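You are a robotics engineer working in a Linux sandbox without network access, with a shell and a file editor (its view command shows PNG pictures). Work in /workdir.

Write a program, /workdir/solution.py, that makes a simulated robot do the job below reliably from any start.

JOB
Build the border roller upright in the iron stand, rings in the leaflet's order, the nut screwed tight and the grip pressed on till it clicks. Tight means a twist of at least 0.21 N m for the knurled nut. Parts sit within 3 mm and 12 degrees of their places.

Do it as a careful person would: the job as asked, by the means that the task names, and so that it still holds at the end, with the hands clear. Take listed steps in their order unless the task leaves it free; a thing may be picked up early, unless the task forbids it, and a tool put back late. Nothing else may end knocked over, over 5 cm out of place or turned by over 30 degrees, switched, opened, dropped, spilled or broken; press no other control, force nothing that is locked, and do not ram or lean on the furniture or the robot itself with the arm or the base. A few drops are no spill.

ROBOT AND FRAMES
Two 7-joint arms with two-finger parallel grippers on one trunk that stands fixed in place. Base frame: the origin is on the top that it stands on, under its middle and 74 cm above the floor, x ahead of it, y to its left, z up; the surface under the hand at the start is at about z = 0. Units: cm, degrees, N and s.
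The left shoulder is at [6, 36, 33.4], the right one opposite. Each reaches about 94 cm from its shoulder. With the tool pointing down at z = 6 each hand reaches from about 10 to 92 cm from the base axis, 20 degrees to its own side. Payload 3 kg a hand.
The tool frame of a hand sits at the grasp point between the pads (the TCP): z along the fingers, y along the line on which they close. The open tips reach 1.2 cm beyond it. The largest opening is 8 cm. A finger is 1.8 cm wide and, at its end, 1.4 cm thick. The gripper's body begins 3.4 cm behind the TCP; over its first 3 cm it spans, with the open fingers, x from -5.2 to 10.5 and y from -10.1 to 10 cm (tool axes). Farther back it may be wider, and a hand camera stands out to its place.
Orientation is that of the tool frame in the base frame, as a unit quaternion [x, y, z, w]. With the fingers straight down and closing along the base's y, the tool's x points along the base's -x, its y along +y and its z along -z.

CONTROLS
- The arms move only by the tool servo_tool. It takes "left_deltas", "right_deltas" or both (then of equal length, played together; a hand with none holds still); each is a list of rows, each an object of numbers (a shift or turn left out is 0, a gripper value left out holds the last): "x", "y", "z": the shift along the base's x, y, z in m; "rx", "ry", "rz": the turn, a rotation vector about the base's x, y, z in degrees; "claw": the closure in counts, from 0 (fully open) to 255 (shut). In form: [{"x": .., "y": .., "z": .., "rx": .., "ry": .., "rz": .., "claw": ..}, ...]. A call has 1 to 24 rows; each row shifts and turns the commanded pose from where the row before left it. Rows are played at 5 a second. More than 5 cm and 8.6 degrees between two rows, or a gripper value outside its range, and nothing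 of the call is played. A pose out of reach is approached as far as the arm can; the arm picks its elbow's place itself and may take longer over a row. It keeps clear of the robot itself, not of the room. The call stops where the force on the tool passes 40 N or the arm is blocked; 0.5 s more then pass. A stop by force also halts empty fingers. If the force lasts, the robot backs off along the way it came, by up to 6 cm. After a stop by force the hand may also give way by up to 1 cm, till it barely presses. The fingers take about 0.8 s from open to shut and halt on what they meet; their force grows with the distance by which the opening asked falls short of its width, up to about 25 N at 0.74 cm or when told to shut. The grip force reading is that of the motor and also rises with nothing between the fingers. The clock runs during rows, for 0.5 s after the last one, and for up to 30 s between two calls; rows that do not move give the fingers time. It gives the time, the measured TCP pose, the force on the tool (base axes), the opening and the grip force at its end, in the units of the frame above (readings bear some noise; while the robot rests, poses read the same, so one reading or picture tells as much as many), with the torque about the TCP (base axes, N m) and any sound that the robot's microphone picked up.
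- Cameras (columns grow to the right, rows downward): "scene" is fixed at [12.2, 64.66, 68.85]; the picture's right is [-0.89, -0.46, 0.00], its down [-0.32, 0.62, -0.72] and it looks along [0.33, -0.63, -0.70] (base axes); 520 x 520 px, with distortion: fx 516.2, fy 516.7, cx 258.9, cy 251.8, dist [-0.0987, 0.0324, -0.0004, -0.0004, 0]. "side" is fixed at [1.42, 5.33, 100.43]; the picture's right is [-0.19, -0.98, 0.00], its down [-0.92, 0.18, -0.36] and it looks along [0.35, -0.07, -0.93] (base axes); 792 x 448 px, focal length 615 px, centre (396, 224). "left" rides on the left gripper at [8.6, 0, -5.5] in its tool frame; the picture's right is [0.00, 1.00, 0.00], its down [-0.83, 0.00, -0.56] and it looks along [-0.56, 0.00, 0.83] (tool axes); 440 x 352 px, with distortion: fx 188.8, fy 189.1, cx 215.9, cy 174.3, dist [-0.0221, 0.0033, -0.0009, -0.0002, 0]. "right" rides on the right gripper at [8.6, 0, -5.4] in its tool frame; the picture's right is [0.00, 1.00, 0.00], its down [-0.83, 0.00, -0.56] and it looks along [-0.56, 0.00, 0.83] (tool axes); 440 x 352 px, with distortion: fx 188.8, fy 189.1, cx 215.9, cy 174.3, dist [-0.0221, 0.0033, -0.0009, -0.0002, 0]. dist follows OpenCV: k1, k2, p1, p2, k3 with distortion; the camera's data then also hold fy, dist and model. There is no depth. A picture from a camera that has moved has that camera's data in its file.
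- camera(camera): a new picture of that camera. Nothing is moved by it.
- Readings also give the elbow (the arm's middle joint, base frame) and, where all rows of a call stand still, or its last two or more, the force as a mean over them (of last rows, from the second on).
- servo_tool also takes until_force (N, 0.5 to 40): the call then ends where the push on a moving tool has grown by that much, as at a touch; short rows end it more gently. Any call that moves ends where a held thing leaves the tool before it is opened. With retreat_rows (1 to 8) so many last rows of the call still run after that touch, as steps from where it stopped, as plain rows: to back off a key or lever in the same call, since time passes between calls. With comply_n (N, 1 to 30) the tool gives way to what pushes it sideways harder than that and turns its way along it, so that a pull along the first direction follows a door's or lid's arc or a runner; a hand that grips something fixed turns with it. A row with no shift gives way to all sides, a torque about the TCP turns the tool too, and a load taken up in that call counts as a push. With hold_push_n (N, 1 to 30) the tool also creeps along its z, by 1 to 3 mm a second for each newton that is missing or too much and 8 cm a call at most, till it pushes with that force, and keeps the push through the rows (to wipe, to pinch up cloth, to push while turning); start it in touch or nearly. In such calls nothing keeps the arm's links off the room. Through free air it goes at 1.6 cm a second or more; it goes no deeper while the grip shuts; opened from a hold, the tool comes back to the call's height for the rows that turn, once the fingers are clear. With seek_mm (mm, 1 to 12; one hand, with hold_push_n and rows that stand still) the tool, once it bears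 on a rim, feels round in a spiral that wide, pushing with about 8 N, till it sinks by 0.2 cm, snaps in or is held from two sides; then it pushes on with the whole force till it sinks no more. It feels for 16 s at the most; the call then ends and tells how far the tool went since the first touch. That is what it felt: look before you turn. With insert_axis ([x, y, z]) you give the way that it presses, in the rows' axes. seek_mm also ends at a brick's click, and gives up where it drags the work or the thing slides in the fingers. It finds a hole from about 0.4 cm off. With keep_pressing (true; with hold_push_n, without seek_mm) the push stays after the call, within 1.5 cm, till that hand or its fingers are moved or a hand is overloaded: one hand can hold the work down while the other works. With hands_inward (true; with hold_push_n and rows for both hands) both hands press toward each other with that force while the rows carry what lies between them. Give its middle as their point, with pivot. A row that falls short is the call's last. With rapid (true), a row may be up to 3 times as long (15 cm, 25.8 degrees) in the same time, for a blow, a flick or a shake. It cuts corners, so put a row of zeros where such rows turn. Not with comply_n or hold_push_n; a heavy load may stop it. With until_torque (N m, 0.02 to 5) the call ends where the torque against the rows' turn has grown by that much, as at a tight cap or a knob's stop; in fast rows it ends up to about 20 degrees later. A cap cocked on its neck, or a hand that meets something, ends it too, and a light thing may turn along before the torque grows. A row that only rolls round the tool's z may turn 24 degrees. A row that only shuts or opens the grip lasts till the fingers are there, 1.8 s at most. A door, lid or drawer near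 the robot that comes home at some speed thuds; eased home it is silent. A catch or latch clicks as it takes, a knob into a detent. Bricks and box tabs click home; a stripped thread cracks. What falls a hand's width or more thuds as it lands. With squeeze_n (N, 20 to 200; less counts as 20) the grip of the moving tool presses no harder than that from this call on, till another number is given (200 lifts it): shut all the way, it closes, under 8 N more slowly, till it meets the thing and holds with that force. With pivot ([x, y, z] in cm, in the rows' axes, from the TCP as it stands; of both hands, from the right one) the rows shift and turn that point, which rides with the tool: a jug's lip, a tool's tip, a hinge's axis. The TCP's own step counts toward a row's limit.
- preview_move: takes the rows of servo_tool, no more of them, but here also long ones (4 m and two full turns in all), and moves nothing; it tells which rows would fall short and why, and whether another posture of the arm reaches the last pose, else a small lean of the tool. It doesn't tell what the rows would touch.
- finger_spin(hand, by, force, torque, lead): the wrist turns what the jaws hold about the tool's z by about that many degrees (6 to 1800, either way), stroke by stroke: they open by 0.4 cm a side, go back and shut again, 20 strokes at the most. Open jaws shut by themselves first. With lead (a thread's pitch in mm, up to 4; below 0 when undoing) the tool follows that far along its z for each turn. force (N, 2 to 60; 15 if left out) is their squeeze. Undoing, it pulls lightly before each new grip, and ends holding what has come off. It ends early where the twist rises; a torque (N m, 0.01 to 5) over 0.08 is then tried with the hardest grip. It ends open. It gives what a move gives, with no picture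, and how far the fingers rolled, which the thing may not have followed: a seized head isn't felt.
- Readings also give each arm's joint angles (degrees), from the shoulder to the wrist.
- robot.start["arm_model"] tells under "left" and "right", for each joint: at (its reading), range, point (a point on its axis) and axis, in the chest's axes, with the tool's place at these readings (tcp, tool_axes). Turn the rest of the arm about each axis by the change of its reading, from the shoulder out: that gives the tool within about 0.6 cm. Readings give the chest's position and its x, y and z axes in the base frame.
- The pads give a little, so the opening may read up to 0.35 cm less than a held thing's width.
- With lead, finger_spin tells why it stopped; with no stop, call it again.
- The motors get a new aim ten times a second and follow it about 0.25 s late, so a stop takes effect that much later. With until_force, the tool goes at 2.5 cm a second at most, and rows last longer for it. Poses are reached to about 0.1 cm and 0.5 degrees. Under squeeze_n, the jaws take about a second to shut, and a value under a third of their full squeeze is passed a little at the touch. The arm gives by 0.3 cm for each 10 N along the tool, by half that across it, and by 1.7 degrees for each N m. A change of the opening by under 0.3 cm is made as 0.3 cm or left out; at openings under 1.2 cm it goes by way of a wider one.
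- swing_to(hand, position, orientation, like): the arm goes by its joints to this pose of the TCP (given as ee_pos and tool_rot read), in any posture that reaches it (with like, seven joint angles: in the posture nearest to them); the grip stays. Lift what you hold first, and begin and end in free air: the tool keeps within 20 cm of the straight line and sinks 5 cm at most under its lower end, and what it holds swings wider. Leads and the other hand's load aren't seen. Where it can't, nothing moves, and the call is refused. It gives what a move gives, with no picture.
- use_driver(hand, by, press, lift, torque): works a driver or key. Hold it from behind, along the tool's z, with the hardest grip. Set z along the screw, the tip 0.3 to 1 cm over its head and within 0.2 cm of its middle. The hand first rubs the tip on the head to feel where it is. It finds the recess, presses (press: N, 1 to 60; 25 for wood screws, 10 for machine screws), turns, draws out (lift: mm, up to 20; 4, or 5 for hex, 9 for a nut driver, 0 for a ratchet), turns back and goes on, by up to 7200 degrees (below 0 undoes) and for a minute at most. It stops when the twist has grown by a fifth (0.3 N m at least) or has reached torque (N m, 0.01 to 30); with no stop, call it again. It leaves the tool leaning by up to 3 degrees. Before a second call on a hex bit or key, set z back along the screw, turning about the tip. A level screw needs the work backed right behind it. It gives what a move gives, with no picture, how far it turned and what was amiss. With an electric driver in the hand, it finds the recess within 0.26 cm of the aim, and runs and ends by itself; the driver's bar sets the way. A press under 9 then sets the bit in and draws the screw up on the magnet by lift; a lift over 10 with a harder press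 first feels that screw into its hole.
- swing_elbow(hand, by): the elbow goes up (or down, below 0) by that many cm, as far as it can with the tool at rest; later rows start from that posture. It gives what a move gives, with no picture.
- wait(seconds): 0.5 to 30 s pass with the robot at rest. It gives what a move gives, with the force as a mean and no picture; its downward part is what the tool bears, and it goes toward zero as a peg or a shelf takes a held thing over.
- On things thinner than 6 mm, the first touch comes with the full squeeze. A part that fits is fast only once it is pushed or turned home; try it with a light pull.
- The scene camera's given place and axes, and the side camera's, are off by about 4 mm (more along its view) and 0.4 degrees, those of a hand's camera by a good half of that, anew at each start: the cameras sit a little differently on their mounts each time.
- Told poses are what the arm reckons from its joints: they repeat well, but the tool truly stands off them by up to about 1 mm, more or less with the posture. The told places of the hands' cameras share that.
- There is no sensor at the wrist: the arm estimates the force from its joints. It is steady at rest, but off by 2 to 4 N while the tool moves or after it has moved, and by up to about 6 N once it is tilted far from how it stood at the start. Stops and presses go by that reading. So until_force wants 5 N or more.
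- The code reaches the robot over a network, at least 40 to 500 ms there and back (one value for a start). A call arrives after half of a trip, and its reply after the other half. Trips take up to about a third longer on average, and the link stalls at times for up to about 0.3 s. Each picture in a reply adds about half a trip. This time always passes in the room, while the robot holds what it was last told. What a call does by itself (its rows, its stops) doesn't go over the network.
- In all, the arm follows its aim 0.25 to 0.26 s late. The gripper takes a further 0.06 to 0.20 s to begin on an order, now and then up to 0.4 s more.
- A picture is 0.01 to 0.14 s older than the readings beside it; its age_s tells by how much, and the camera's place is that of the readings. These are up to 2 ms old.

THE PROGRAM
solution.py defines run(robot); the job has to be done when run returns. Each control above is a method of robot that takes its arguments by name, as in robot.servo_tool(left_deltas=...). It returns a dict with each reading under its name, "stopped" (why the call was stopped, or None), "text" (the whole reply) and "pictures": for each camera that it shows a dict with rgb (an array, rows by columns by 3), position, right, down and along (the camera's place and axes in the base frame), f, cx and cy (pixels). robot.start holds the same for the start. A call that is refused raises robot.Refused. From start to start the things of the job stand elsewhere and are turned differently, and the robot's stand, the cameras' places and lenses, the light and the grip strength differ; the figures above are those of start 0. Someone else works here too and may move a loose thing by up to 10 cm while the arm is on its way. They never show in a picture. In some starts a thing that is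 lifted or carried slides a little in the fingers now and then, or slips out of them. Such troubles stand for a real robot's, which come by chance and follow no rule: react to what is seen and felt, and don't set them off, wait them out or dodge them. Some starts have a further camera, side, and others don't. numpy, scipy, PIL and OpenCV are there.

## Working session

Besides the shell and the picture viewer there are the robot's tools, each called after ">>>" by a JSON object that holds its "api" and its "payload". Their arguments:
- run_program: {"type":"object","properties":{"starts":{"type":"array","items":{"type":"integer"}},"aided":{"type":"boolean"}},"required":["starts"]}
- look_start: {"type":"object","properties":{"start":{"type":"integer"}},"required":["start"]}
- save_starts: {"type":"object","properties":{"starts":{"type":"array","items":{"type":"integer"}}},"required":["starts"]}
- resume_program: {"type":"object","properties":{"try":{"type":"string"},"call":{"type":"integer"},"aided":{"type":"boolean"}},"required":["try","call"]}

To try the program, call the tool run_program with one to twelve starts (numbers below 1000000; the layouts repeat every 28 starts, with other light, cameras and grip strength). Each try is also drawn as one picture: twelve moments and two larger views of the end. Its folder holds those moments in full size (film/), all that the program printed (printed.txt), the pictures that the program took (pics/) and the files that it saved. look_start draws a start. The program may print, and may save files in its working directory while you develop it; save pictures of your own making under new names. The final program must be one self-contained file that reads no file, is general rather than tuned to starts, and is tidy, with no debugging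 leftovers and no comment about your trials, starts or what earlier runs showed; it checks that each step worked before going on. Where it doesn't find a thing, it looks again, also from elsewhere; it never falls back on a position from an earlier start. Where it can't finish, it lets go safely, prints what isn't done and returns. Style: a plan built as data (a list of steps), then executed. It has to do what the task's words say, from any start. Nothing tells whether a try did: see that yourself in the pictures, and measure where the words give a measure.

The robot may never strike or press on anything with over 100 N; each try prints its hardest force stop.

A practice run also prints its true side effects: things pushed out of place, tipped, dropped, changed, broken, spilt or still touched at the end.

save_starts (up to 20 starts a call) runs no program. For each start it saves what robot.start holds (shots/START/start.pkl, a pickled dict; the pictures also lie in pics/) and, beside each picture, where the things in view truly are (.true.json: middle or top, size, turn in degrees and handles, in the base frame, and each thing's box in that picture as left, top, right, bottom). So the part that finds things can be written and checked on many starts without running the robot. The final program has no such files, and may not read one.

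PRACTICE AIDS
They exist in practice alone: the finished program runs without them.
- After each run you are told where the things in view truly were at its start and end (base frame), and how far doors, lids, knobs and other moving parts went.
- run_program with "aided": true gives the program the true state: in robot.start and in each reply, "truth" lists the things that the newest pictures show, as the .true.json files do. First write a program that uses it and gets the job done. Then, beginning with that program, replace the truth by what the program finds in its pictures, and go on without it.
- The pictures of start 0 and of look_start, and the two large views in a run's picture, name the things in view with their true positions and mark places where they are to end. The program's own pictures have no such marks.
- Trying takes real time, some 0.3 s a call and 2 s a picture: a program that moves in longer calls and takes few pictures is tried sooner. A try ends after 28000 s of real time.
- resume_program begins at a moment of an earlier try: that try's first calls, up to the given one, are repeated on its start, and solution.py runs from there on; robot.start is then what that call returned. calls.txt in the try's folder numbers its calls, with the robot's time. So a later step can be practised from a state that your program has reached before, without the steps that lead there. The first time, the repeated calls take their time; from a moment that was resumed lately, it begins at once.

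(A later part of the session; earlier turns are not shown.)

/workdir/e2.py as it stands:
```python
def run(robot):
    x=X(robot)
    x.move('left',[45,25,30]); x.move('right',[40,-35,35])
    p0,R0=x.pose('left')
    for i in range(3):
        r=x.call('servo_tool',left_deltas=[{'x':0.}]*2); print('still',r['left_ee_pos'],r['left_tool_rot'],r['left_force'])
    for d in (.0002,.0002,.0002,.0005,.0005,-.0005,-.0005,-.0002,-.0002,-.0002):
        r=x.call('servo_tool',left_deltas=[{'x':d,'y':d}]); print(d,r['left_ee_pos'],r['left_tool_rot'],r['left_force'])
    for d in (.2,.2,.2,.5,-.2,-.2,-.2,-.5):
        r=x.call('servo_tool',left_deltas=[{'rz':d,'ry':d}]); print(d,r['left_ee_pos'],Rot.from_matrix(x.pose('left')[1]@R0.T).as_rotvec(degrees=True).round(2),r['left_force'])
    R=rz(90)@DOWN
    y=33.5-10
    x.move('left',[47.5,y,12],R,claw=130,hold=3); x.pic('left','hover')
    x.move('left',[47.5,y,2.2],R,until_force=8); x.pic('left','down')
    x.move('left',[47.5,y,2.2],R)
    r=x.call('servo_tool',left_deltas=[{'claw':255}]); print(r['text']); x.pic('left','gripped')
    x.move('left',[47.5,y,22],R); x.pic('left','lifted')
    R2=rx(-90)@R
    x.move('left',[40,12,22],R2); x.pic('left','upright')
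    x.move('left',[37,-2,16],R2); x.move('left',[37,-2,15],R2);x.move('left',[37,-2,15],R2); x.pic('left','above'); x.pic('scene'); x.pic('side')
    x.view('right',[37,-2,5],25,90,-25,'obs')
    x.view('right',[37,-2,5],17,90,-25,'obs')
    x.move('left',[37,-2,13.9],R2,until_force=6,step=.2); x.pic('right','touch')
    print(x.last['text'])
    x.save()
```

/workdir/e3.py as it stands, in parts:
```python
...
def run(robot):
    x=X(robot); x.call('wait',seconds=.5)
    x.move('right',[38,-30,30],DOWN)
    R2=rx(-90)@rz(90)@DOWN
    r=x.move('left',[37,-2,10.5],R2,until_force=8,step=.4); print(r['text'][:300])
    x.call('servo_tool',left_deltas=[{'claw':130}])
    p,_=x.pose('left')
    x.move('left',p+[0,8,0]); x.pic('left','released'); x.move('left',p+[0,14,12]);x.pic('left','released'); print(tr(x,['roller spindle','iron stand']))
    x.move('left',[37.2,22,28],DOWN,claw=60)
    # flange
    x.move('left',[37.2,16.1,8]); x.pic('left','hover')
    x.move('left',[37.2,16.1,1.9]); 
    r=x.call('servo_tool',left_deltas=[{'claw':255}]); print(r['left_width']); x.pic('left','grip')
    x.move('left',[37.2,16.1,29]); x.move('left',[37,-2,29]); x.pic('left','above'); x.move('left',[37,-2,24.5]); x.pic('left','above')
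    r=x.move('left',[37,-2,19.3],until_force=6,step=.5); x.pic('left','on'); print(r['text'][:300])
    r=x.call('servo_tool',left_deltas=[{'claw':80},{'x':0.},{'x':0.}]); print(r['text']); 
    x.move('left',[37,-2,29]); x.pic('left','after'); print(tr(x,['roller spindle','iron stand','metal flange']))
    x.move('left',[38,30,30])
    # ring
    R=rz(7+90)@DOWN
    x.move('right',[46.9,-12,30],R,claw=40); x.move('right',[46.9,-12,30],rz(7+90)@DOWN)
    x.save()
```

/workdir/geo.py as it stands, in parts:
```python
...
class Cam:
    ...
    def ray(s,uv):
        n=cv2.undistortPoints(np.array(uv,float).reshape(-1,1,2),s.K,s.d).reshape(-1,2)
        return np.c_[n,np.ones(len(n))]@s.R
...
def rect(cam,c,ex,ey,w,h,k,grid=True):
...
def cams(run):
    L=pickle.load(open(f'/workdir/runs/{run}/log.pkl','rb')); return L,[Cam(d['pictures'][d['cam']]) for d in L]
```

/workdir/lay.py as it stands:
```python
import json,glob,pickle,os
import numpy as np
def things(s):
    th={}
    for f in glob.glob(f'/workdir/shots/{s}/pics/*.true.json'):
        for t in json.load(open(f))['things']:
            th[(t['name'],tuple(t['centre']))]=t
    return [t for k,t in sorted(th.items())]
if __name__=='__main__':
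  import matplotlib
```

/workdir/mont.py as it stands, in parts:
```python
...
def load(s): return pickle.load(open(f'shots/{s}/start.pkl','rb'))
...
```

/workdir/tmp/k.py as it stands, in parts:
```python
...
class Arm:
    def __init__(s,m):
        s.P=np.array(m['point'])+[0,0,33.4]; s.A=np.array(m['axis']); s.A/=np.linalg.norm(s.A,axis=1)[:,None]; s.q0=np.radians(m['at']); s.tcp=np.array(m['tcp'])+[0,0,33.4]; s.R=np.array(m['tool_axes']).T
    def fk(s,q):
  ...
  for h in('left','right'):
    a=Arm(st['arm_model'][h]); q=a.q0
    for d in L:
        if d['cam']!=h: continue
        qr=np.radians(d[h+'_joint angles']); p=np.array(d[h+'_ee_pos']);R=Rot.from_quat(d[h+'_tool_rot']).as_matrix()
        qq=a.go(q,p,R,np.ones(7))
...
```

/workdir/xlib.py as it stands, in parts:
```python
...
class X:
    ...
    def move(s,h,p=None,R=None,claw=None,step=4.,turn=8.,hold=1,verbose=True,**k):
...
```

View /workdir/tmp/a.png

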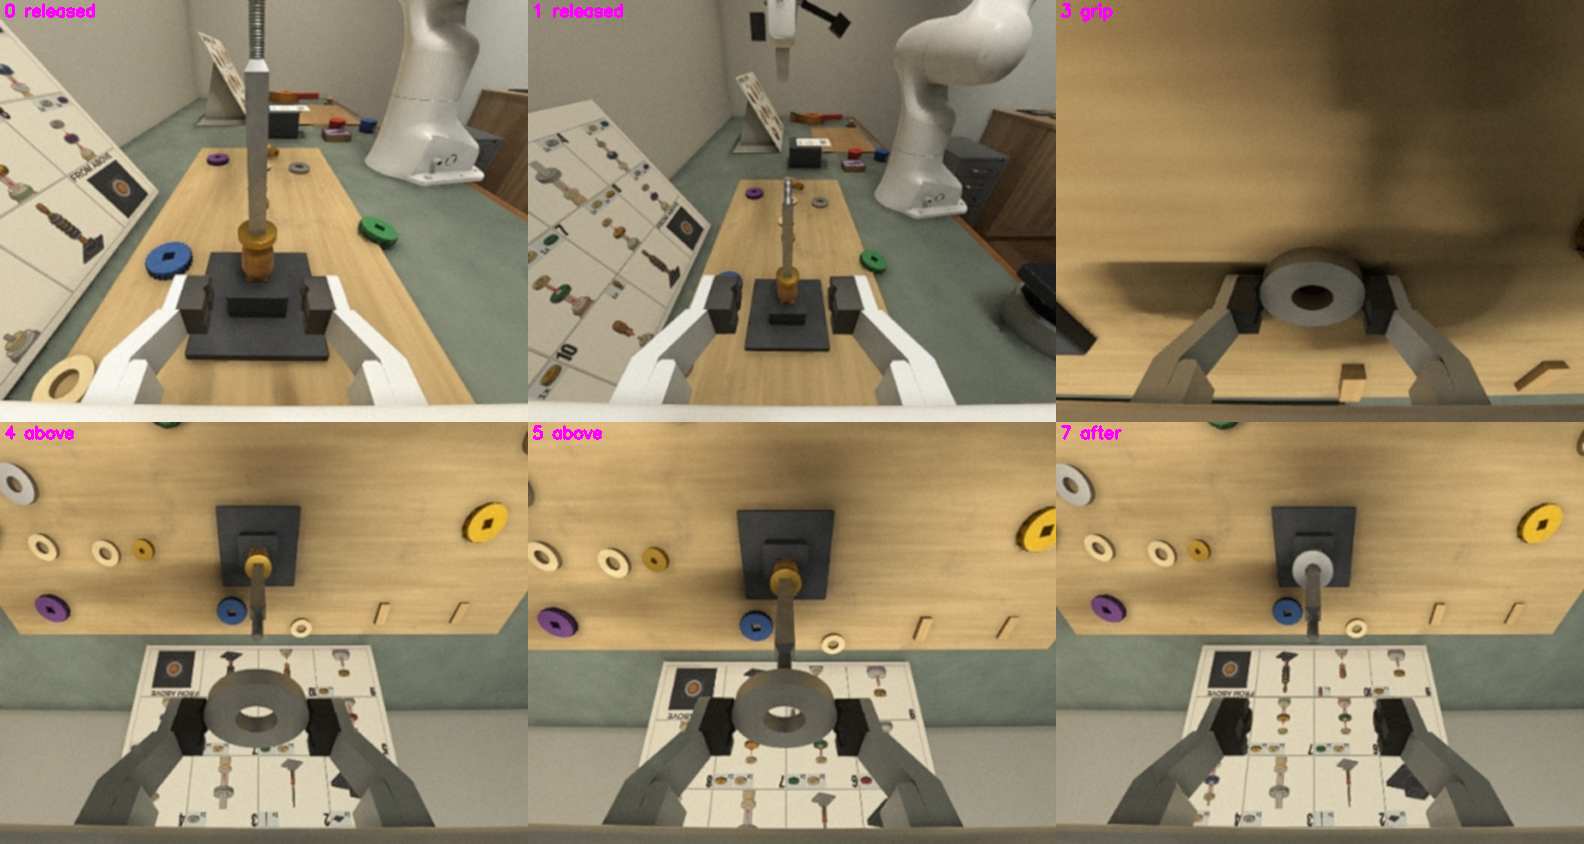

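```bash
cd /workdir; python3 - <<'E'
from geo import *; from show import *; from lay import things
def cam(s,c='side'): return Cam(pickle.load(open(f'shots/{s}/start.pkl','rb'))['pictures'][c])
def tri(obs):
    A=np.zeros((3,3));b=np.zeros(3)
    for c,uv in obs:
        r=c.ray([uv])[0];r/=np.linalg.norm(r);M=np.eye(3)-np.outer(r,r);A+=M;b+=M@c.c
    return np.linalg.solve(A,b).round(1)
print(tri([(cam(16),(418,320)),(cam(23),(383,288)),(cam(27),(399,340)),(cam(19),(329,356)),(cam(11),(358,347)),(cam(4,'scene'),((1409-780)/1.5,(1100-780)/1.5))]))
print(tri([(cam(2,'scene'),((1392-780)/1.5,315/1.5)),(cam(1,'scene'),(540/1.5,(1368-780)/1.5)),(cam(4,'scene'),((1478-780)/1.5,(1085-780)/1.5))]))
for s in (0,2,4,9,10,13,16,17,20,23,27):
    c=cam(s); im=rect(c,[35,0,.6],[0,-1,0],[-1,0,0],160,80,4,False)
    h=cv2.cvtColor(im,cv2.COLOR_RGB2HSV); m=((h[...,0]>8)&(h[...,0]<28)&(h[...,1]>55)).astype(np.uint8)
    m=cv2.morphologyEx(m,cv2.MORPH_OPEN,np.ones((5,5)))
    n,l,st,_=cv2.connectedComponentsWithStats(m); k=1+st[1:,4].argmax(); x,y,w,hh=st[k,:4]
    T={t['name']:t for t in things(s)}
    print(s,'board y',80-x/4,80-(x+w)/4,'x',75-y/4,75-(y+hh)/4,T['border roller leaflet']['centre'],T['roller spindle']['centre'])
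L,C=cams('005_start0')
print('leaflet corners',[tri([(C[22],a),(C[k],b)]) for a,k,b in((((1143-1056)/1.2,(497-422)/1.2),24,((682-528)/1.2,(897-844)/1.2)),(((1482-1056)/1.2,(498-422)/1.2),26,((1423-1056)/1.2,(898-844)/1.2)),(((1503-1056)/1.2,(753-422)/1.2),26,((1484-1056)/1.2,(1243-844)/1.2)))])
c=cam(26); print('top corner', c.ray([(0,0)]).shape)
E
```

```text
[ 7.3  2.5 11.5]
[-0.6 -0.2 11.4]
0 board y 42.25 -46.0 x 52.75 22.25 [64.2, -2.0, 13.3] [47.5, 23.0, 2.2]
2 board y 36.5 -51.75 x 47.5 16.75 [59.2, -7.0, 13.3] [42.5, 18.0, 2.2]
4 board y 40.75 -47.25 x 52.5 21.5 [64.8, 8.5, 13.3] [47.5, 23.0, 2.2]
9 board y 32.0 -57.0 x 53.0 20.0 [64.1, -15.4, 13.3] [47.5, 13.0, 2.2]
10 board y 32.0 -56.25 x 53.5 23.0 [64.3, -15.6, 13.3] [47.5, 13.0, 2.2]
13 board y 42.5 -45.75 x 56.0 21.0 [63.9, -1.7, 13.3] [47.5, 23.0, 2.2]
16 board y 49.0 -39.75 x 53.25 20.0 [64.2, 2.5, 13.3] [47.1, 29.8, 2.2]
17 board y 42.25 -46.5 x 49.0 14.75 [59.8, -2.2, 13.3] [42.5, 23.0, 2.2]
20 board y 41.25 -47.5 x 52.75 22.0 [64.7, -5.3, 13.3] [48.0, 22.2, 2.2]
23 board y 47.25 -41.0 x 47.75 17.0 [59.2, 3.0, 13.3] [42.5, 28.0, 2.2]
27 board y 47.25 -41.0 x 52.25 20.0 [64.2, 3.0, 13.3] [47.5, 28.0, 2.2]
leaflet corners [array([ 54.7, -23. ,   0.7]), array([55. , 19.5, -0.3]), array([72.7, 21.3, 26.5])]
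top corner (1, 3)
```

```bash
mkdir -p /workdir/src; cd /workdir/src; cat > 10_base.py <<'E'
"""Builds the border roller in its iron stand.

Lengths are in cm, angles in degrees and forces in N, all in the base frame unless a name says otherwise.
The file has four layers: the parts' shapes, motion, sight, and the steps of the job with the plan that lists them.
"""
from dataclasses import dataclass, field, replace

import cv2
import numpy as np
from scipy import ndimage
from scipy.spatial.transform import Rotation

HANDS = ("left", "right")
OTHER = {"left": "right", "right": "left"}
SIDE = {"left": 1.0, "right": -1.0}
X, Y, Z = np.eye(3)


class Failed(Exception):
    """A step, or one attempt at it, did not work."""


# ---------------------------------------------------------------- shapes

@dataclass(frozen=True)
class Disc:
    """A flat part. bore is the radius of a round hole or half the side of a square one."""
    radius: float
    thickness: float
    bore: float
    square: bool = False


DISCS = {"ring": Disc(2.4, 1.2, 0.62, True), "flange": Disc(2.2, 0.8, 0.87),
         "spacer": Disc(1.8, 0.8, 0.87), "nut": Disc(1.47, 1.0, 0.41)}

BOARD_TOP, BOARD_LENGTH, BOARD_DEPTH = 0.6, 88.0, 30.0
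PLATE_HALF, PLATE_TOP, BOSS_HALF, BOSS_TOP, SOCKET_HALF, SOCKET_FLOOR = 5.5, 1.0, 2.5, 3.8, 1.025, 1.0
FOOT_HALF, FOOT_END, COLLAR_START, COLLAR_END, COLLAR_RADIUS = 1.0, 3.0, 7.0, 7.6, 1.5
SHAFT_HALF, SHAFT_END, STUD_START, STUD_RADIUS, SPINDLE_LENGTH = 0.6, 17.8, 18.4, 0.39, 21.0
GRIP_LENGTH, GRIP_RADIUS, FERRULE_LENGTH, FERRULE_RADIUS = 5.6, 1.3, 1.8, 0.95
LEAFLET_WIDTH, LEAFLET_HEIGHT, LEAFLET_LEAN = 42.0, 32.2, 34.5

FINGER_REACH, FINGER_HALF, PALM_DEPTH = 1.2, 0.9, 3.4
CAMERA_PLACE, CAMERA_PITCH = np.array([8.6, 0.0, -5.45]), 34.3


# ---------------------------------------------------------------- poses

def unit(vector):
    vector = np.asarray(vector, float)
    return vector / np.maximum(np.linalg.norm(vector, axis=-1, keepdims=True), 1e-9)


def turn(vector):
    """Rotation matrices for rotation vectors in degrees, in any leading shape."""
    vector = np.asarray(vector, float)
    return Rotation.from_rotvec(vector.reshape(-1, 3), degrees=True).as_matrix().reshape(vector.shape + (3,))


def turn_vector(matrix):
    return Rotation.from_matrix(matrix).as_rotvec(degrees=True)


def angle_between(a, b):
    return np.degrees(np.arctan2(np.linalg.norm(np.cross(a, b)), np.dot(a, b)))


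def align(a, b):
    """The smallest rotation that takes direction a to direction b."""
    return turn(unit(np.cross(a, b)) * angle_between(a, b))


def heading(vector):
    return np.degrees(np.arctan2(vector[1], vector[0]))


def wrap(angle, period=360.0):
    return (angle + period / 2) % period - period / 2


def tool_rotation(yaw=0.0, pitch=0.0):
    """At yaw 0 the camera is on the robot's side; pitch 0 points the fingers down, 90 level with the camera on top."""
    return turn(Z * yaw) @ turn(Y * pitch) @ np.diag([-1.0, 1.0, -1.0])


@dataclass(frozen=True)
class Pose:
    pos: np.ndarray
    rot: np.ndarray = field(default_factory=lambda: np.eye(3))

    def __matmul__(self, other):
        return Pose(self.pos + self.rot @ other.pos, self.rot @ other.rot)

    def inverse(self):
        return Pose(-self.rot.T @ self.pos, self.rot.T)

    def apply(self, points):
        return np.asarray(points, float) @ self.rot.T + self.pos

    def shifted(self, by):
        return Pose(self.pos + by, self.rot)

    def backed(self, distance):
        """Drawn back along its own z."""
        return self.shifted(-distance * self.axis)

    @property
    def axis(self):
        return self.rot[:, 2]

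    @property
    def yaw(self):
        return heading(self.rot[:, 0])

    @property
    def tilt(self):
        return angle_between(self.axis, Z)


def upright(pos, yaw=0.0):
    return Pose(np.array(pos, float), turn(Z * yaw))


def viewing(target, distance, yaw, pitch):
    """The tool pose at which the hand's camera has the target in the middle of its picture."""
    rot = tool_rotation(yaw, pitch)
    along = rot @ turn(-Y * CAMERA_PITCH) @ Z
    return Pose(target - distance * along - rot @ CAMERA_PLACE, rot)


E
cat > 20_motion.py <<'E'
# ---------------------------------------------------------------- motion

class Arm:
    """Kinematics of one arm and a body of balls, for many postures at once."""

    def __init__(self, hand, start):
        model = start["arm_model"][hand]
        chest = Pose(np.array(start["chest position"], float), np.array(start["chest axes"], float).T)
        self.hand = hand
        self.points = chest.apply(model["point"])
        self.axes = unit(np.array(model["axis"]) @ chest.rot.T)
        self.zero = np.array(model["at"], float)
        self.limits = np.array(model["range"], float)
        self.tool = Pose(chest.apply(model["tcp"]), chest.rot @ np.array(model["tool_axes"]).T)
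        self.cross = np.cross(np.eye(3), self.axes[:, None])
        self.shoulder = self.points[0]
        balls = self._link_balls()
        self.links = np.array([link for link, _, _ in balls])
        self.balls = np.array([[*centre, radius] for _, centre, radius in balls])

    def _link_balls(self):
        """(joint that moves it, centre, radius); the left arm is the right one's mirror image."""
        mirror = -SIDE[self.hand]
        _, across, upper, hinge, fore, bend, down = self.axes * mirror
        shoulder, elbow, wrist = self.points[[0, 3, 4]]
        head = self.points[6] - 10.7 * down
        return ([(0, shoulder - 12 * Z, 6.5), (0, shoulder - 18 * Z, 6.5), (0, shoulder - 7 * Z - 3 * across, 6.5)]
                + [(0, shoulder + k * across, 6.0) for k in (-7.5, 0, 7.5)]
                + [(1, shoulder + k * upper, 6.5) for k in (11, 20)]
                + [(2, elbow + k * hinge, 6.0) for k in (-6, 0, 6)]
                + [(3, wrist - k * fore, 6.3) for k in (32, 27, 22)]
                + [(4, wrist - k * fore + side * bend, radius)
                   for k, side, radius in ((18, 5, 5.0), (12, 8, 3.8), (6, 8.5, 4.0), (0, 7.5, 5.2))]
                + [(5, wrist + 2 * bend, 5.2), (5, wrist, 5.2), (5, (wrist + head) / 2 + 2 * down, 5.0)]
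                + [(5, head + k * down, 5.0) for k in (-3.5, 2)])

    def hand_balls(self, opening):
        """Balls in the tool frame: the gripper's body and camera, and the fingers."""
        body = ([(0, y, -5.6, 2.2) for y in np.linspace(-8, 8, 7)] + [(0, y, -8.6, 3.0) for y in np.linspace(-7.3, 7.3, 5)]
                + [(-3.3, 0, -6.2, 2.2), (-3.3, 0, -8.6, 2.2), (8.8, 0, -6.1, 2.1), (5.6, 0, -8.0, 1.6),
                   (0, 0, -13.5, 4.8), (0, 6.5 * SIDE[self.hand], -12.4, 2.6)])
        fingers = [(0, side * (opening / 2 + out), z, radius)
                   for side in (-1, 1) for out, z, radius in ((0.7, 0.2, 1.05), (1.4, -1.9, 1.3))]
        return np.array(body, float), np.array(fingers, float)

    def chain(self, joints):
        """Rotation and shift of every link from where it stood at the start."""
        angle = np.radians(joints - self.zero)[..., None, None]
        local = np.eye(3) + np.sin(angle) * self.cross + (1 - np.cos(angle)) * (self.cross @ self.cross)
        slide = self.points - (local @ self.points[..., None])[..., 0]
        rots, shifts = local.copy(), slide.copy()
        for i in range(1, 7):
            rots[..., i, :, :] = rots[..., i - 1, :, :] @ local[..., i, :, :]
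            shifts[..., i, :] = shifts[..., i - 1, :] + (rots[..., i - 1, :, :] @ slide[..., i, :, None])[..., 0]
        return rots, shifts

    def link_balls(self, joints):
        rots, shifts = self.chain(joints)
        return (rots[..., self.links, :, :] @ self.balls[:, :3, None])[..., 0] + shifts[..., self.links, :]

    def follow(self, joints, places, rots):
        """Postures along paths (path, step, ...), as the servo takes them: by the least motion of the joints.

        Also gives how far each step is missed, in cm, with the joints kept a little short of their stops."""
        joints = np.broadcast_to(joints, (len(places), 7)).astype(float)
        low = np.minimum(self.limits[:, 0] + 2.5, joints)
        high = np.maximum(self.limits[:, 1] - 2.5, joints)
        postures, misses = [], []
        for step in range(places.shape[1]):
            for last in (False, False, True):
                link_rot, link_shift = self.chain(joints)
                tcp = link_rot[:, 6] @ self.tool.pos + link_shift[:, 6]
                twist = rots[:, step] @ (link_rot[:, 6] @ self.tool.rot).transpose(0, 2, 1)
                spin = (twist[:, [2, 0, 1], [1, 2, 0]] - twist[:, [1, 2, 0], [2, 0, 1]]) / 2
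                error = np.hstack([(places[:, step] - tcp) / 100, spin])
                if last:
                    break
                axes = (link_rot @ self.axes[..., None])[..., 0]
                levers = tcp[:, None] - (link_rot @ self.points[..., None])[..., 0] - link_shift
                jacobian = np.concatenate([np.cross(axes, levers) / 100, axes], axis=2)
                gram = jacobian.transpose(0, 2, 1) @ jacobian + 2e-5 * np.eye(6)
                change = np.degrees(jacobian @ np.linalg.solve(gram, error[..., None]))[..., 0]
                change /= np.maximum(1, np.abs(change).max(axis=1, keepdims=True) / 15)
                joints = np.clip(joints + change, low, high)
            postures.append(joints)
            misses.append(100 * np.linalg.norm(error[:, :3], axis=1) + 10 * (3 - np.einsum("nii->n", twist)).clip(0) ** 0.5)
        return np.stack(postures, 1), np.stack(misses, 1)


class Room:
    """What the arms have to keep clear of. Things are upright cylinders: rows of x, y, radius, top."""

    def __init__(self, arms):
        self.frame = [(0, 0, 4.6, 9), (4.4, 0, 3.6, 11.7), (-1.5, 0, 3.0, 130)]
        for arm in arms.values():
            x, y, _ = arm.shoulder
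            self.frame += [(x, y, 7.5, 14), (x - 8, y, 10.5, 8)]
        self.things = lambda: []
        self.board = None
        self.leaflet = None

    @staticmethod
    def distance_to(cylinders, points):
        cylinders = np.array(cylinders, np.float32)
        points = points.astype(np.float32)[..., None, :]
        out = np.hypot(points[..., 0] - cylinders[:, 0], points[..., 1] - cylinders[:, 1]) - cylinders[:, 2]
        over = points[..., 2] - cylinders[:, 3]
        return (np.hypot(out.clip(0), over.clip(0)) + np.maximum(out, over).clip(None, 0)).min(axis=-1)

    def distance(self, points, things):
        """From each point to the nearest thing but the table."""
        near = self.distance_to(self.frame + things, points)
        if self.leaflet is not None:
            across, depth, height = np.moveaxis(self.leaflet.inverse().apply(points), -1, 0)
            lean = np.radians(LEAFLET_LEAN)
            front = height * np.sin(lean) - depth * np.cos(lean)
            outside = np.stack([front, np.abs(across) - LEAFLET_WIDTH / 2, height - LEAFLET_HEIGHT * np.cos(lean)])
            sheet = np.where(outside.max(axis=0) > 0, np.linalg.norm(outside.clip(0), axis=0), outside.max(axis=0))
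            near = np.minimum(near, np.minimum(sheet, LEAFLET_HEIGHT * np.sin(lean) + 1 - depth))
        if self.board is not None:
            inside = BOARD_LENGTH / 2 + 6 - np.abs(points[..., 1] - self.board[1])
            near = np.minimum(near, np.maximum(inside, points[..., 2] - 9))
        return near


def sweep(start, goal, shares, extra_turns=0):
    """Rotations that lie the given shares of the way from start to goal, turning about the vertical and tipping evenly."""
    quat = Rotation.from_matrix(goal @ start.T).as_quat()
    yaw = wrap(2 * np.degrees(np.arctan2(quat[2], quat[3])))
    tip = turn_vector(turn(-Z * yaw) @ goal @ start.T)
    yaw -= 360 * np.sign(yaw) * extra_turns
    shares = np.asarray(shares, float)[..., None]
    return turn(Z * yaw * shares) @ turn(tip * shares) @ start


def straight(start, goal, step=4.0, turn_step=8.0):
    """Places and rotations after each row of a straight move."""
    twist = turn_vector(goal.rot @ start.rot.T)
    count = int(np.ceil(max(np.linalg.norm(goal.pos - start.pos) / step, np.linalg.norm(twist) / turn_step, 1)))
    shares = np.arange(1, count + 1)[:, None] / count
    return start.pos + shares * (goal.pos - start.pos), turn(shares * twist) @ start.rot


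class Body:
    """The robot: its readings, and moves that are checked against the room before they are made."""
    ROOMY = 4.0

    def __init__(self, robot):
        self.robot = robot
        self.state = dict(robot.start)
        self.arms = {hand: Arm(hand, robot.start) for hand in HANDS}
        self.room = Room(self.arms)
        self.load = {hand: np.zeros((0, 4)) for hand in HANDS}
        self.random = np.random.default_rng(0)

    def call(self, control, **arguments):
        try:
            reply = getattr(self.robot, control)(**arguments)
        except self.robot.Refused as refusal:
            raise Failed(f"{control} was refused: {refusal}") from refusal
        self.state.update(reply)
        return reply

    def pose(self, hand):
        return Pose(np.array(self.state[hand + "_ee_pos"], float), Rotation.from_quat(self.state[hand + "_tool_rot"]).as_matrix())

    def joints(self, hand):
        return np.array(self.state[hand + "_joint angles"], float)

    def opening(self, hand):
        return self.state[hand + "_width"]

    def park_pose(self, hand):
        return Pose(np.array([40.0, 46.0 * SIDE[hand], 36.0]), tool_rotation())

    def parked_joints(self, hand):
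        return np.array([-16.0, -35.0, 0.0, 149.0, 0.0, 66.0, -16.0])

    # ---- looking ahead

    def all_balls(self, hand, joints, pose):
        arm = self.arms[hand]
        carried = np.vstack([*arm.hand_balls(8.0), self.load[hand]])
        return np.vstack([arm.link_balls(joints), pose.apply(carried[:, :3])]), np.r_[arm.balls[:, 3], carried[:, 3]]

    def clearance(self, hand, postures, places, rots, opening, load=None, things=None, other_parked=False):
        """The least gap between the arm and anything else at each step. The fingers' gaps count three times."""
        arm, other = self.arms[hand], OTHER[hand]
        things = self.room.things() if things is None else things
        body, fingers = arm.hand_balls(opening)
        carried = np.vstack([body, fingers, self.load[hand] if load is None else load])
        links = arm.link_balls(postures)
        moving = arm.links >= 3
        centres = np.concatenate([links[..., moving, :], places[..., None, :] + carried[:, :3] @ rots.swapaxes(-1, -2)], axis=-2)
        radii = np.r_[arm.balls[moving, 3], carried[:, 3]]
        fine = np.arange(len(radii)) >= moving.sum() + len(body)
        gaps = (self.room.distance(centres, things) - radii) * np.where(fine, 3, 1)
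        gaps = np.minimum(gaps, np.where(fine, np.inf, centres[..., 2] - radii - BOARD_TOP + 1))
        foreign = (self.all_balls(other, self.parked_joints(other), self.park_pose(other)) if other_parked
                   else self.all_balls(other, self.joints(other), self.pose(other)))
        outer = np.r_[arm.links[moving] >= 5, np.ones(len(carried), bool)]
        inner = arm.links <= 1
        return np.minimum.reduce([gaps.min(axis=-1), ball_gap(centres, radii, *foreign),
                                  ball_gap(centres[..., outer, :], radii[outer], links[..., inner, :], arm.balls[inner, 3])])

    def rate(self, hand, sequences, opening, **surroundings):
        """The least clearance on each sequence of poses, reached from the parked posture; below 0 where it can't be."""
        arm, origin = self.arms[hand], self.park_pose(hand)
        best = np.full(len(sequences), -9.0)
        lead = np.linspace(0, 1, 19)[1:]
        for extra_turns in (0, 1):
            chosen = [i for i, poses in enumerate(sequences) if best[i] <= -9 and
                      (not extra_turns or np.linalg.norm(turn_vector(poses[0].rot @ origin.rot.T)) > 100)]
            if not chosen:
                break
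            places = np.array([np.vstack([origin.pos + lead[:, None] ** [1, 1, 2] * (sequences[i][0].pos - origin.pos)]
                                         + [pose.pos for pose in sequences[i]]) for i in chosen])
            rots = np.array([np.concatenate([sweep(origin.rot, sequences[i][0].rot, lead, extra_turns),
                                             [pose.rot for pose in sequences[i]]]) for i in chosen])
            postures, misses = arm.follow(self.parked_joints(hand), places, rots)
            tail = slice(len(lead), None)
            gaps = self.clearance(hand, postures[:, tail], places[:, tail], rots[:, tail], opening, other_parked=True, **surroundings)
            spare = np.minimum(postures - arm.limits[:, 0], arm.limits[:, 1] - postures)[:, tail].min(axis=-1)
            gaps = np.minimum(gaps, (spare - 2.5) / 1.5).min(axis=1)
            best[chosen] = np.where(misses[:, tail].max(axis=1) < 0.4, gaps.clip(-8), -9)
        return best

    def route(self, hand, goal, count=48):
        """The best of many three-legged ways to the goal, as places and rotations; None if none is free."""
        arm, start = self.arms[hand], self.pose(hand)
        ends = np.array([start.pos, goal.pos])
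        corners = np.repeat(ends[None], count, axis=0)
        heights = self.random.uniform(ends[:, 2].min(), max(42.0, ends[:, 2].max() + 4), (count, 1))
        corners[..., 2] = np.maximum(corners[..., 2], heights)
        outward = unit((ends - arm.shoulder) * [1, 1, 0])
        reach = np.linalg.norm((ends - arm.shoulder)[:, :2], axis=1)
        drift = outward * (48 - reach)[:, None] * self.random.uniform(0, 1.1, (count, 2, 1))
        drift += self.random.normal(0, 7, (count, 2, 3)) * [1, 1, 0.3]
        corners += drift * self.random.choice([0, 0.3, 1], (count, 2, 1))
        turned = np.sort(self.random.choice([0, 0, 0.25, 0.75, 1, 1], (count, 2)), axis=1)
        turned[::2] = 0, 1
        corners[0], turned[0] = ends[0] + np.outer([0.25, 0.75], ends[1] - ends[0]), (0.25, 0.75)
        knots, marks = [0, 9, 31, 40], np.arange(1, 41)
        blend = np.array([np.interp(marks, knots, row) for row in np.eye(4)]).T
        places = blend @ np.concatenate([np.broadcast_to(ends[0], (count, 1, 3)), corners, np.broadcast_to(ends[1], (count, 1, 3))], 1)
        shares = np.c_[np.zeros(count), turned, np.ones(count)] @ blend.T
        rots = sweep(start.rot, goal.rot, shares)
        if np.linalg.norm(turn_vector(goal.rot @ start.rot.T)) > 70:
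            places, rots = np.vstack([places, places]), np.vstack([rots, sweep(start.rot, goal.rot, shares, 1)])
        postures, misses = arm.follow(self.joints(hand), places, rots)
        reached = misses.max(axis=1) < 0.6
        if not reached.any():
            return None
        postures, places, rots = postures[reached], places[reached], rots[reached]
        opening = self.opening(hand)
        gaps = self.clearance(hand, postures, places, rots, opening)
        here = self.clearance(hand, self.joints(hand), start.pos, start.rot, opening)
        cost = (((self.ROOMY - gaps).clip(0) ** 2).sum(axis=1) + np.linalg.norm(np.diff(places, axis=1), axis=2).sum(axis=1) / 8
                + np.abs(np.diff(postures, axis=1)).sum(axis=(1, 2)) / 80 + np.abs(postures[:, -1, [2, 6]]).sum(axis=1) / 60)
        cost[gaps.min(axis=1) < min(0.5, here - 0.3)] = np.inf
        best = cost.argmin()
        return (places[best], rots[best]) if np.isfinite(cost[best]) else None

    # ---- moving

    def play(self, hand, places, rots, rest=1, **options):
        """Takes the tool through the poses. Gives why it was stopped, or None."""
        start = self.pose(hand)
        shifts = np.diff(np.vstack([start.pos, places]), axis=0) / 100
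        twists = turn_vector(rots @ np.concatenate([[start.rot], rots[:-1]]).transpose(0, 2, 1))
        rows = [dict(zip(("x", "y", "z", "rx", "ry", "rz"), map(float, row))) for row in np.hstack([shifts, twists])]
        rows += [{"x": 0.0}] * rest
        for first in range(0, len(rows), 24):
            reply = self.call("servo_tool", **{hand + "_deltas": rows[first:first + 24]}, **options)
            if reply["stopped"]:
                return reply["stopped"]
        return None

    def line(self, hand, goal, step=3.0, **options):
        return self.play(hand, *straight(self.pose(hand), goal, step), **options)

    def settle(self, hand, goal, within=0.06):
        """Works off what friction leaves of a move."""
        for _ in range(4):
            pose = self.pose(hand)
            if np.linalg.norm(goal.pos - pose.pos) < within and np.linalg.norm(turn_vector(goal.rot @ pose.rot.T)) < 0.4:
                return
            self.line(hand, Pose((pose.pos + 2 * goal.pos) / 3, sweep(pose.rot, goal.rot, 2 / 3)), rest=0)

    def travel(self, hand, goal, by_way_of_parking=True):
        """Goes to the goal on a free way."""
        way = self.route(hand, goal) or self.route(hand, goal, 240)
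        if way is None and by_way_of_parking:
            self.park(hand)
            return self.travel(hand, goal, False)
        if way is None:
            raise Failed(f"no free way for the {hand} hand")
        places, rots, last = [], [], self.pose(hand)
        poses = [Pose(*pair) for pair in zip(*way)]
        for pose, following in zip(poses, poses[1:] + [None]):
            if following is not None and len(straight(last, following)[0]) == 1:
                continue
            leg = straight(last, pose)
            places.append(leg[0])
            rots.append(leg[1])
            last = pose
        stop = self.play(hand, np.vstack(places), np.vstack(rots), rest=2)
        if stop or np.linalg.norm(self.pose(hand).pos - goal.pos) > 1.0:
            raise Failed(f"the {hand} hand fell short on its way ({stop})")

    def park(self, hand):
        goal = self.park_pose(hand)
        if np.linalg.norm(self.pose(hand).pos - goal.pos) > 1 or np.linalg.norm(turn_vector(goal.rot @ self.pose(hand).rot.T)) > 5:
            self.travel(hand, goal, False)
        if np.abs(self.joints(hand) - self.parked_joints(hand)).max() > 10:
            self.call("swing_to", hand=hand, position=goal.pos.tolist(), like=self.parked_joints(hand).tolist(),
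                      orientation=Rotation.from_matrix(goal.rot).as_quat().tolist())

    def set_opening(self, hand, opening):
        claw = int(round(np.clip(255 * (1 - opening / 8), 0, 255)))
        self.call("servo_tool", **{hand + "_deltas": [{"claw": claw}, {"x": 0.0}]})
        return self.opening(hand)


def ball_gap(centres, radii, other_centres, other_radii):
    squares = ((centres ** 2).sum(axis=-1)[..., None] + (other_centres ** 2).sum(axis=-1)[..., None, :]
               - 2 * centres @ other_centres.swapaxes(-1, -2))
    return (np.sqrt(squares.clip(0)) - radii[:, None] - other_radii).min(axis=(-1, -2))


E
cd /workdir; cat > tmp/feas.py <<'E'
import sys,time,pickle; sys.path.insert(0,'/workdir')
exec(open('/workdir/src/10_base.py').read()+open('/workdir/src/20_motion.py').read())
from lay import things
class R: pass
KIND={'metal flange':'flange','wooden spacer':'spacer','knurled nut':'nut'}
np.set_printoptions(precision=1,suppress=True)
for s in range(28):
    r=R(); r.start=pickle.load(open(f'/workdir/shots/{s}/start.pkl','rb')); b=Body(r)
    if s==0:
        for h in HANDS:
            p=b.park_pose(h); pl,ro=straight(b.pose(h),p); print(b.arms[h].follow(b.joints(h),pl[None],ro[None])[0][0,-1]); print(b.arms[h].follow(b.parked_joints(h),np.tile(p.pos,(1,3,1)),np.tile(p.rot,(1,3,1,1)))[0][0,-1])
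    T=things(s); g={t['name']:t for t in T}
    lf=g['border roller leaflet']; b.room.leaflet=upright([lf['centre'][0]-9.5,lf['centre'][1],0],lf['yaw'])
    b.room.board=np.array(g['roller spindle']['centre'][:2])-[10.5,25]
    sx,sy,_=g['iron stand']['centre']
    P=[t for t in T if t['name'] not in('iron stand','border roller leaflet','roller spindle')]
    out=[]; t0=time.time()
    for t in P:
        if 'grip' in t['name']: continue
        d=DISCS[KIND.get(t['name'],'ring')]
        th=[(sx,sy,7,1.6),(sx,sy,3.4,4.4),(sx,sy,2.5,20),(sx,sy,.6,22.6)]+[(*u['centre'][:2],max(u['size'])/2,u['foot_top_z'][1]) for u in P if u is not t]
        res={}
        for h in HANDS:
            c=[(y,p) for y in range(-180,180,15) for p in(0,-18,18,35)]
            seq=[]
            for y,p in c:
                z=t['foot_top_z'][0]+.15+1.2*np.cos(np.radians(p))+.9*abs(np.sin(np.radians(p)))
                G=Pose(np.array([*t['centre'][:2],z]),tool_rotation(y,p)); seq.append([G.backed(7),G.backed(3),G])
            sc=b.rate(h,seq,2*d.radius+1.6,things=th)
            for p in(0,-18,18,35): res[h[0],p]=max(v for v,k in zip(sc,c) if k[1]==p)
        b0=max(res['l',0],res['r',0])
        if b0<2: out.append(f"   {t['name']} {t['centre'][:2]} "+' '.join(f'{k[0]}{k[1]}:{v:.1f}' for k,v in res.items() if v>-9))
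    print(s,'%.1fs'%(time.time()-t0)); 
    if out: print('\n'.join(out))
E
python3 tmp/feas.py
```

```text
[ -4.9 -36.8 -10.1 148.6  -6.5  67.9 -10.5]
[-16.1 -36.2  -0.2 148.7  -0.1  67.5 -16.2]
[ -6.  -36.7  -9.2 148.6  -5.9  67.8 -11.1]
[-16.2 -36.2  -0.2 148.7  -0.2  67.5 -16.3]
0 1.4s
   bar ring [46.9, -6.4] l0:-3.2 l-18:1.7 l18:1.0 l35:2.3 r0:0.8 r-18:1.0 r18:1.0 r35:2.3
1 1.5s
   cross ring [25.6, -40.4] l0:-0.7 l-18:3.2 l18:3.2 l35:3.5 r35:3.4
   metal flange [31.3, -49.5] r-18:1.6 r18:3.6 r35:3.4
   wooden spacer [9.7, 8.7] l0:-2.6 l-18:0.5 l18:-2.9 l35:2.7 r0:-0.4 r-18:1.2 r18:1.3 r35:2.7
   wooden spacer [49.2, -15.9] l0:-2.8 l-18:1.0 l18:2.3 l35:1.3 r0:-0.7 r-18:1.0 r18:2.3 r35:1.3
2 1.5s
   cross ring [20.1, -44.4] l-18:-1.0 l18:-0.8 l35:2.1 r35:0.2
   diamond ring [9.7, 10.9] l-18:-0.8 l35:3.0 r0:-0.3 r-18:1.8 r18:2.8 r35:3.0
   knurled nut [44.6, -8.2] l0:1.4 l-18:0.2 l18:2.0 l35:0.2 r0:-2.1 r-18:-0.0 r18:2.0 r35:0.1
   leaf ring [12.7, -7.6] l0:1.1 l-18:2.5 l18:2.1 l35:2.1 r0:-3.4 r-18:1.9 r18:2.1 r35:1.3
   metal flange [31.8, -46.3] l35:-0.2 r-18:-0.0 r18:1.6 r35:0.3
   wooden spacer [8.1, 24.2] r0:-6.3 r-18:1.3 r18:-2.9 r35:0.4
   wooden spacer [17.2, -28.9] l0:-1.9 l-18:2.5 l18:0.4 l35:1.5
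3 1.5s
   cross ring [23.4, -43.1] l-18:1.8 l18:2.2 l35:3.6 r35:2.7
   diamond ring [11.0, 15.2] l-18:0.3 l35:2.8 r0:1.9 r-18:3.0 r18:4.6 r35:3.0
   knurled nut [50.6, -7.5] l0:-1.7 l-18:0.4 l18:1.5 l35:-0.4 r0:-1.4 r-18:0.5 r18:1.5 r35:-0.4
4 1.5s
   dot ring [36.2, 35.3] l-18:3.2 l18:5.2 l35:3.6 r0:1.5 r-18:3.6 r18:4.4 r35:3.6
5 1.5s
   bar ring [48.5, -6.0] l0:-3.8 l-18:0.8 l18:1.8 l35:1.1 r0:1.0 r-18:0.8 r18:1.8 r35:1.1
   dot ring [16.1, 21.0] l35:2.8 r0:0.2 r-18:3.0 r18:4.1 r35:2.6
   wooden spacer [26.2, -39.7] l0:0.1 l-18:2.9 l18:3.1 l35:1.8 r35:1.8
6 1.5s
   cross ring [26.2, -40.8] l0:-0.6 l-18:3.2 l18:2.5 l35:3.6 r35:3.6
   metal flange [48.1, 2.9] l0:1.5 l-18:1.2 l18:2.1 l35:1.5 r0:-2.4 r-18:1.2 r18:2.1 r35:1.5
   wooden spacer [20.6, 30.2] l35:0.4 r0:0.5 r-18:2.9 r18:1.6 r35:2.9
   wooden spacer [36.9, -34.4] l0:2.0 l-18:1.7 l18:2.6 l35:0.1 r-18:3.1 r18:3.1 r35:3.0
7 1.5s
   metal flange [20.6, -28.8] l0:1.6 l-18:2.9 l18:2.6 l35:2.8 r35:1.0
   wooden spacer [21.0, 30.8] l35:0.6 r0:0.6 r-18:2.8 r18:1.6 r35:2.8
   wooden spacer [37.3, -11.6] l0:0.0 l-18:1.4 l18:0.7 l35:1.5 r0:1.8 r-18:0.1 r18:0.4 r35:1.5
   wooden spacer [46.6, 0.6] l0:0.4 l-18:-0.1 l18:0.7 l35:2.0 r0:-2.8 r-18:1.2 r18:0.1 r35:2.0
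8 1.6s
   cross ring [22.5, -43.0] l-18:1.2 l18:1.6 l35:2.1 r35:1.7
   wooden spacer [13.7, 0.4] l0:1.0 l-18:2.4 l18:1.2 l35:2.3 r0:1.0 r-18:2.5 r18:0.9 r35:2.3
9 1.6s
   cross ring [25.1, -49.8] l35:-0.9 r18:0.7 r35:2.3
   wooden spacer [23.5, -41.0] l0:-2.5 l-18:1.6 l18:1.6 l35:0.0 r35:0.0
10 1.5s
   cross ring [25.0, -43.4] l-18:2.7 l18:1.6 l35:3.2 r35:3.6
   metal flange [27.2, -35.4] l0:1.6 l-18:3.6 l18:5.2 l35:3.6 r35:3.6
11 1.5s
12 1.5s
   bar ring [49.4, 7.5] l0:1.1 l-18:0.5 l18:1.8 l35:0.4 r0:-3.4 r-18:-0.3 r18:1.8 r35:-0.0
   dot ring [25.2, 40.6] l35:3.3 r0:-1.1 r-18:3.4 r18:3.3 r35:3.6
   wooden spacer [13.6, 25.6] r0:-4.5 r-18:2.0 r18:-0.1 r35:1.4
13 1.5s
   diamond ring [15.6, 21.8] l35:2.1 r0:-0.7 r-18:3.0 r18:3.4 r35:3.0
   knurled nut [47.4, 3.0] l0:1.8 l-18:0.9 l18:1.8 l35:1.6 r0:-2.6 r-18:1.4 r18:1.8 r35:1.6
   metal flange [25.2, -41.2] l0:-1.6 l-18:3.4 l18:2.5 l35:3.6 r35:3.0
14 1.5s
   dot ring [22.4, 34.0] l35:0.6 r0:-1.2 r-18:2.7 r18:2.4 r35:3.6
15 1.5s
   cross ring [26.5, -40.9] l0:-0.5 l-18:2.9 l18:2.5 l35:2.8 r35:2.8
   wooden spacer [49.8, 1.6] l0:1.1 l-18:1.1 l18:1.8 l35:0.2 r0:-2.9 r-18:-0.3 r18:1.8 r35:0.1
16 1.5s
   wooden spacer [21.7, -31.8] l0:0.2 l-18:2.8 l18:2.1 l35:2.8 r35:0.9
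   wooden spacer [32.8, 43.5] l-18:0.8 l18:3.0 l35:3.3 r-18:2.8 r18:4.0 r35:2.5
   wooden spacer [46.3, 10.5] l0:1.5 l-18:1.6 l18:1.4 l35:2.8 r0:-2.8 r-18:2.2 r18:1.5 r35:2.8
17 1.4s
   knurled nut [44.3, -3.7] l0:-0.1 l-18:0.6 l18:2.1 l35:0.9 r0:-0.5 r-18:0.6 r18:2.0 r35:0.9
   wooden spacer [16.4, 23.1] l35:1.7 r0:-0.8 r-18:2.8 r18:3.4 r35:2.8
   wooden spacer [31.4, -17.7] l0:-0.6 l-18:3.6 l18:4.4 l35:3.2 r0:0.2 r-18:2.3 r18:4.0 r35:3.2
18 1.4s
   cross ring [27.2, -40.8] l0:-0.0 l-18:3.3 l18:3.0 l35:1.6 r35:1.5
   wooden spacer [50.2, 0.9] l0:1.1 l-18:1.4 l18:1.9 l35:0.3 r0:-2.8 r-18:-0.2 r18:1.9 r35:0.1
19 1.4s
   cross ring [33.9, -39.0] l0:1.0 l-18:3.6 l18:4.3 l35:3.2 r-18:2.7 r18:3.9 r35:3.6
   wooden spacer [10.8, 16.7] l-18:0.1 l35:2.5 r0:1.4 r-18:2.3 r18:4.3 r35:3.0
   wooden spacer [46.4, -1.5] l0:-0.8 l-18:-0.3 l18:-0.2 l35:1.4 r0:-1.7 r-18:0.4 r18:-0.6 r35:1.4
20 1.5s
   knurled nut [49.9, -3.3] l0:-1.7 l-18:0.1 l18:1.7 l35:0.3 r0:-1.7 r-18:0.1 r18:1.7 r35:0.3
   wooden spacer [39.1, 6.4] l0:1.8 l-18:1.1 l18:-0.3 l35:1.6 r0:-2.1 r-18:2.1 r18:-0.3 r35:1.6
21 1.5s
   cross ring [22.9, -44.1] l-18:1.0 l18:0.2 l35:3.6 r35:2.9
22 1.5s
   cross ring [20.5, -46.6] l-18:-2.6 l18:-3.3 l35:1.4 r35:2.2
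   leaf ring [27.1, -14.5] l0:1.7 l-18:-0.6 l18:1.4 l35:2.3 r-18:-1.7 r18:-1.3 r35:-0.5
   wooden spacer [23.6, -32.2] l0:0.6 l-18:3.6 l18:3.5 l35:3.3 r35:2.2
   wooden spacer [48.1, -12.7] l0:-1.7 l-18:0.7 l18:1.2 l35:1.7 r0:-1.8 r-18:1.1 r18:1.3 r35:1.7
23 1.5s
   knurled nut [44.3, -3.5] l0:-1.4 l-18:1.5 l18:1.3 l35:1.7 r0:1.8 r-18:1.5 r18:0.9 r35:1.7
   metal flange [15.9, -19.5] l0:1.2 l-18:2.9 l18:4.2 l35:2.7 r-18:0.3 r35:2.9
24 1.5s
   cross ring [20.6, -44.9] l-18:-1.0 l18:-1.3 l35:3.1 r35:0.5
   dot ring [8.9, 6.0] l0:-4.4 l-18:-0.0 l18:-2.8 l35:0.4 r0:-1.1 r-18:0.1 r18:-0.1 r35:0.4
   metal flange [22.4, -35.5] l0:-1.9 l-18:2.1 l18:1.7 l35:1.4 r35:0.2
   wooden spacer [16.9, 25.7] l35:0.0 r0:-1.6 r-18:3.0 r18:1.6 r35:3.0
25 1.5s
   cross ring [22.9, -44.7] l-18:0.8 l18:0.0 l35:1.9 r35:3.0
   knurled nut [50.9, -19.4] l0:-1.9 l-18:-1.0 l18:1.1 l35:0.7 r0:0.8 r-18:2.0 r18:2.2 r35:2.3
   wooden spacer [20.7, -32.5] l0:-0.9 l-18:2.8 l18:1.2 l35:2.9
26 1.5s
   cross ring [29.8, -41.4] l-18:3.6 l18:2.9 l35:3.6 r-18:0.3 r18:1.1 r35:3.6
   dot ring [25.0, 35.0] l35:1.6 r0:0.1 r-18:2.4 r18:3.1 r35:2.4
27 1.5s
   wooden spacer [12.3, 26.0] r0:-5.9 r-18:1.0 r18:-1.3 r35:0.0
```

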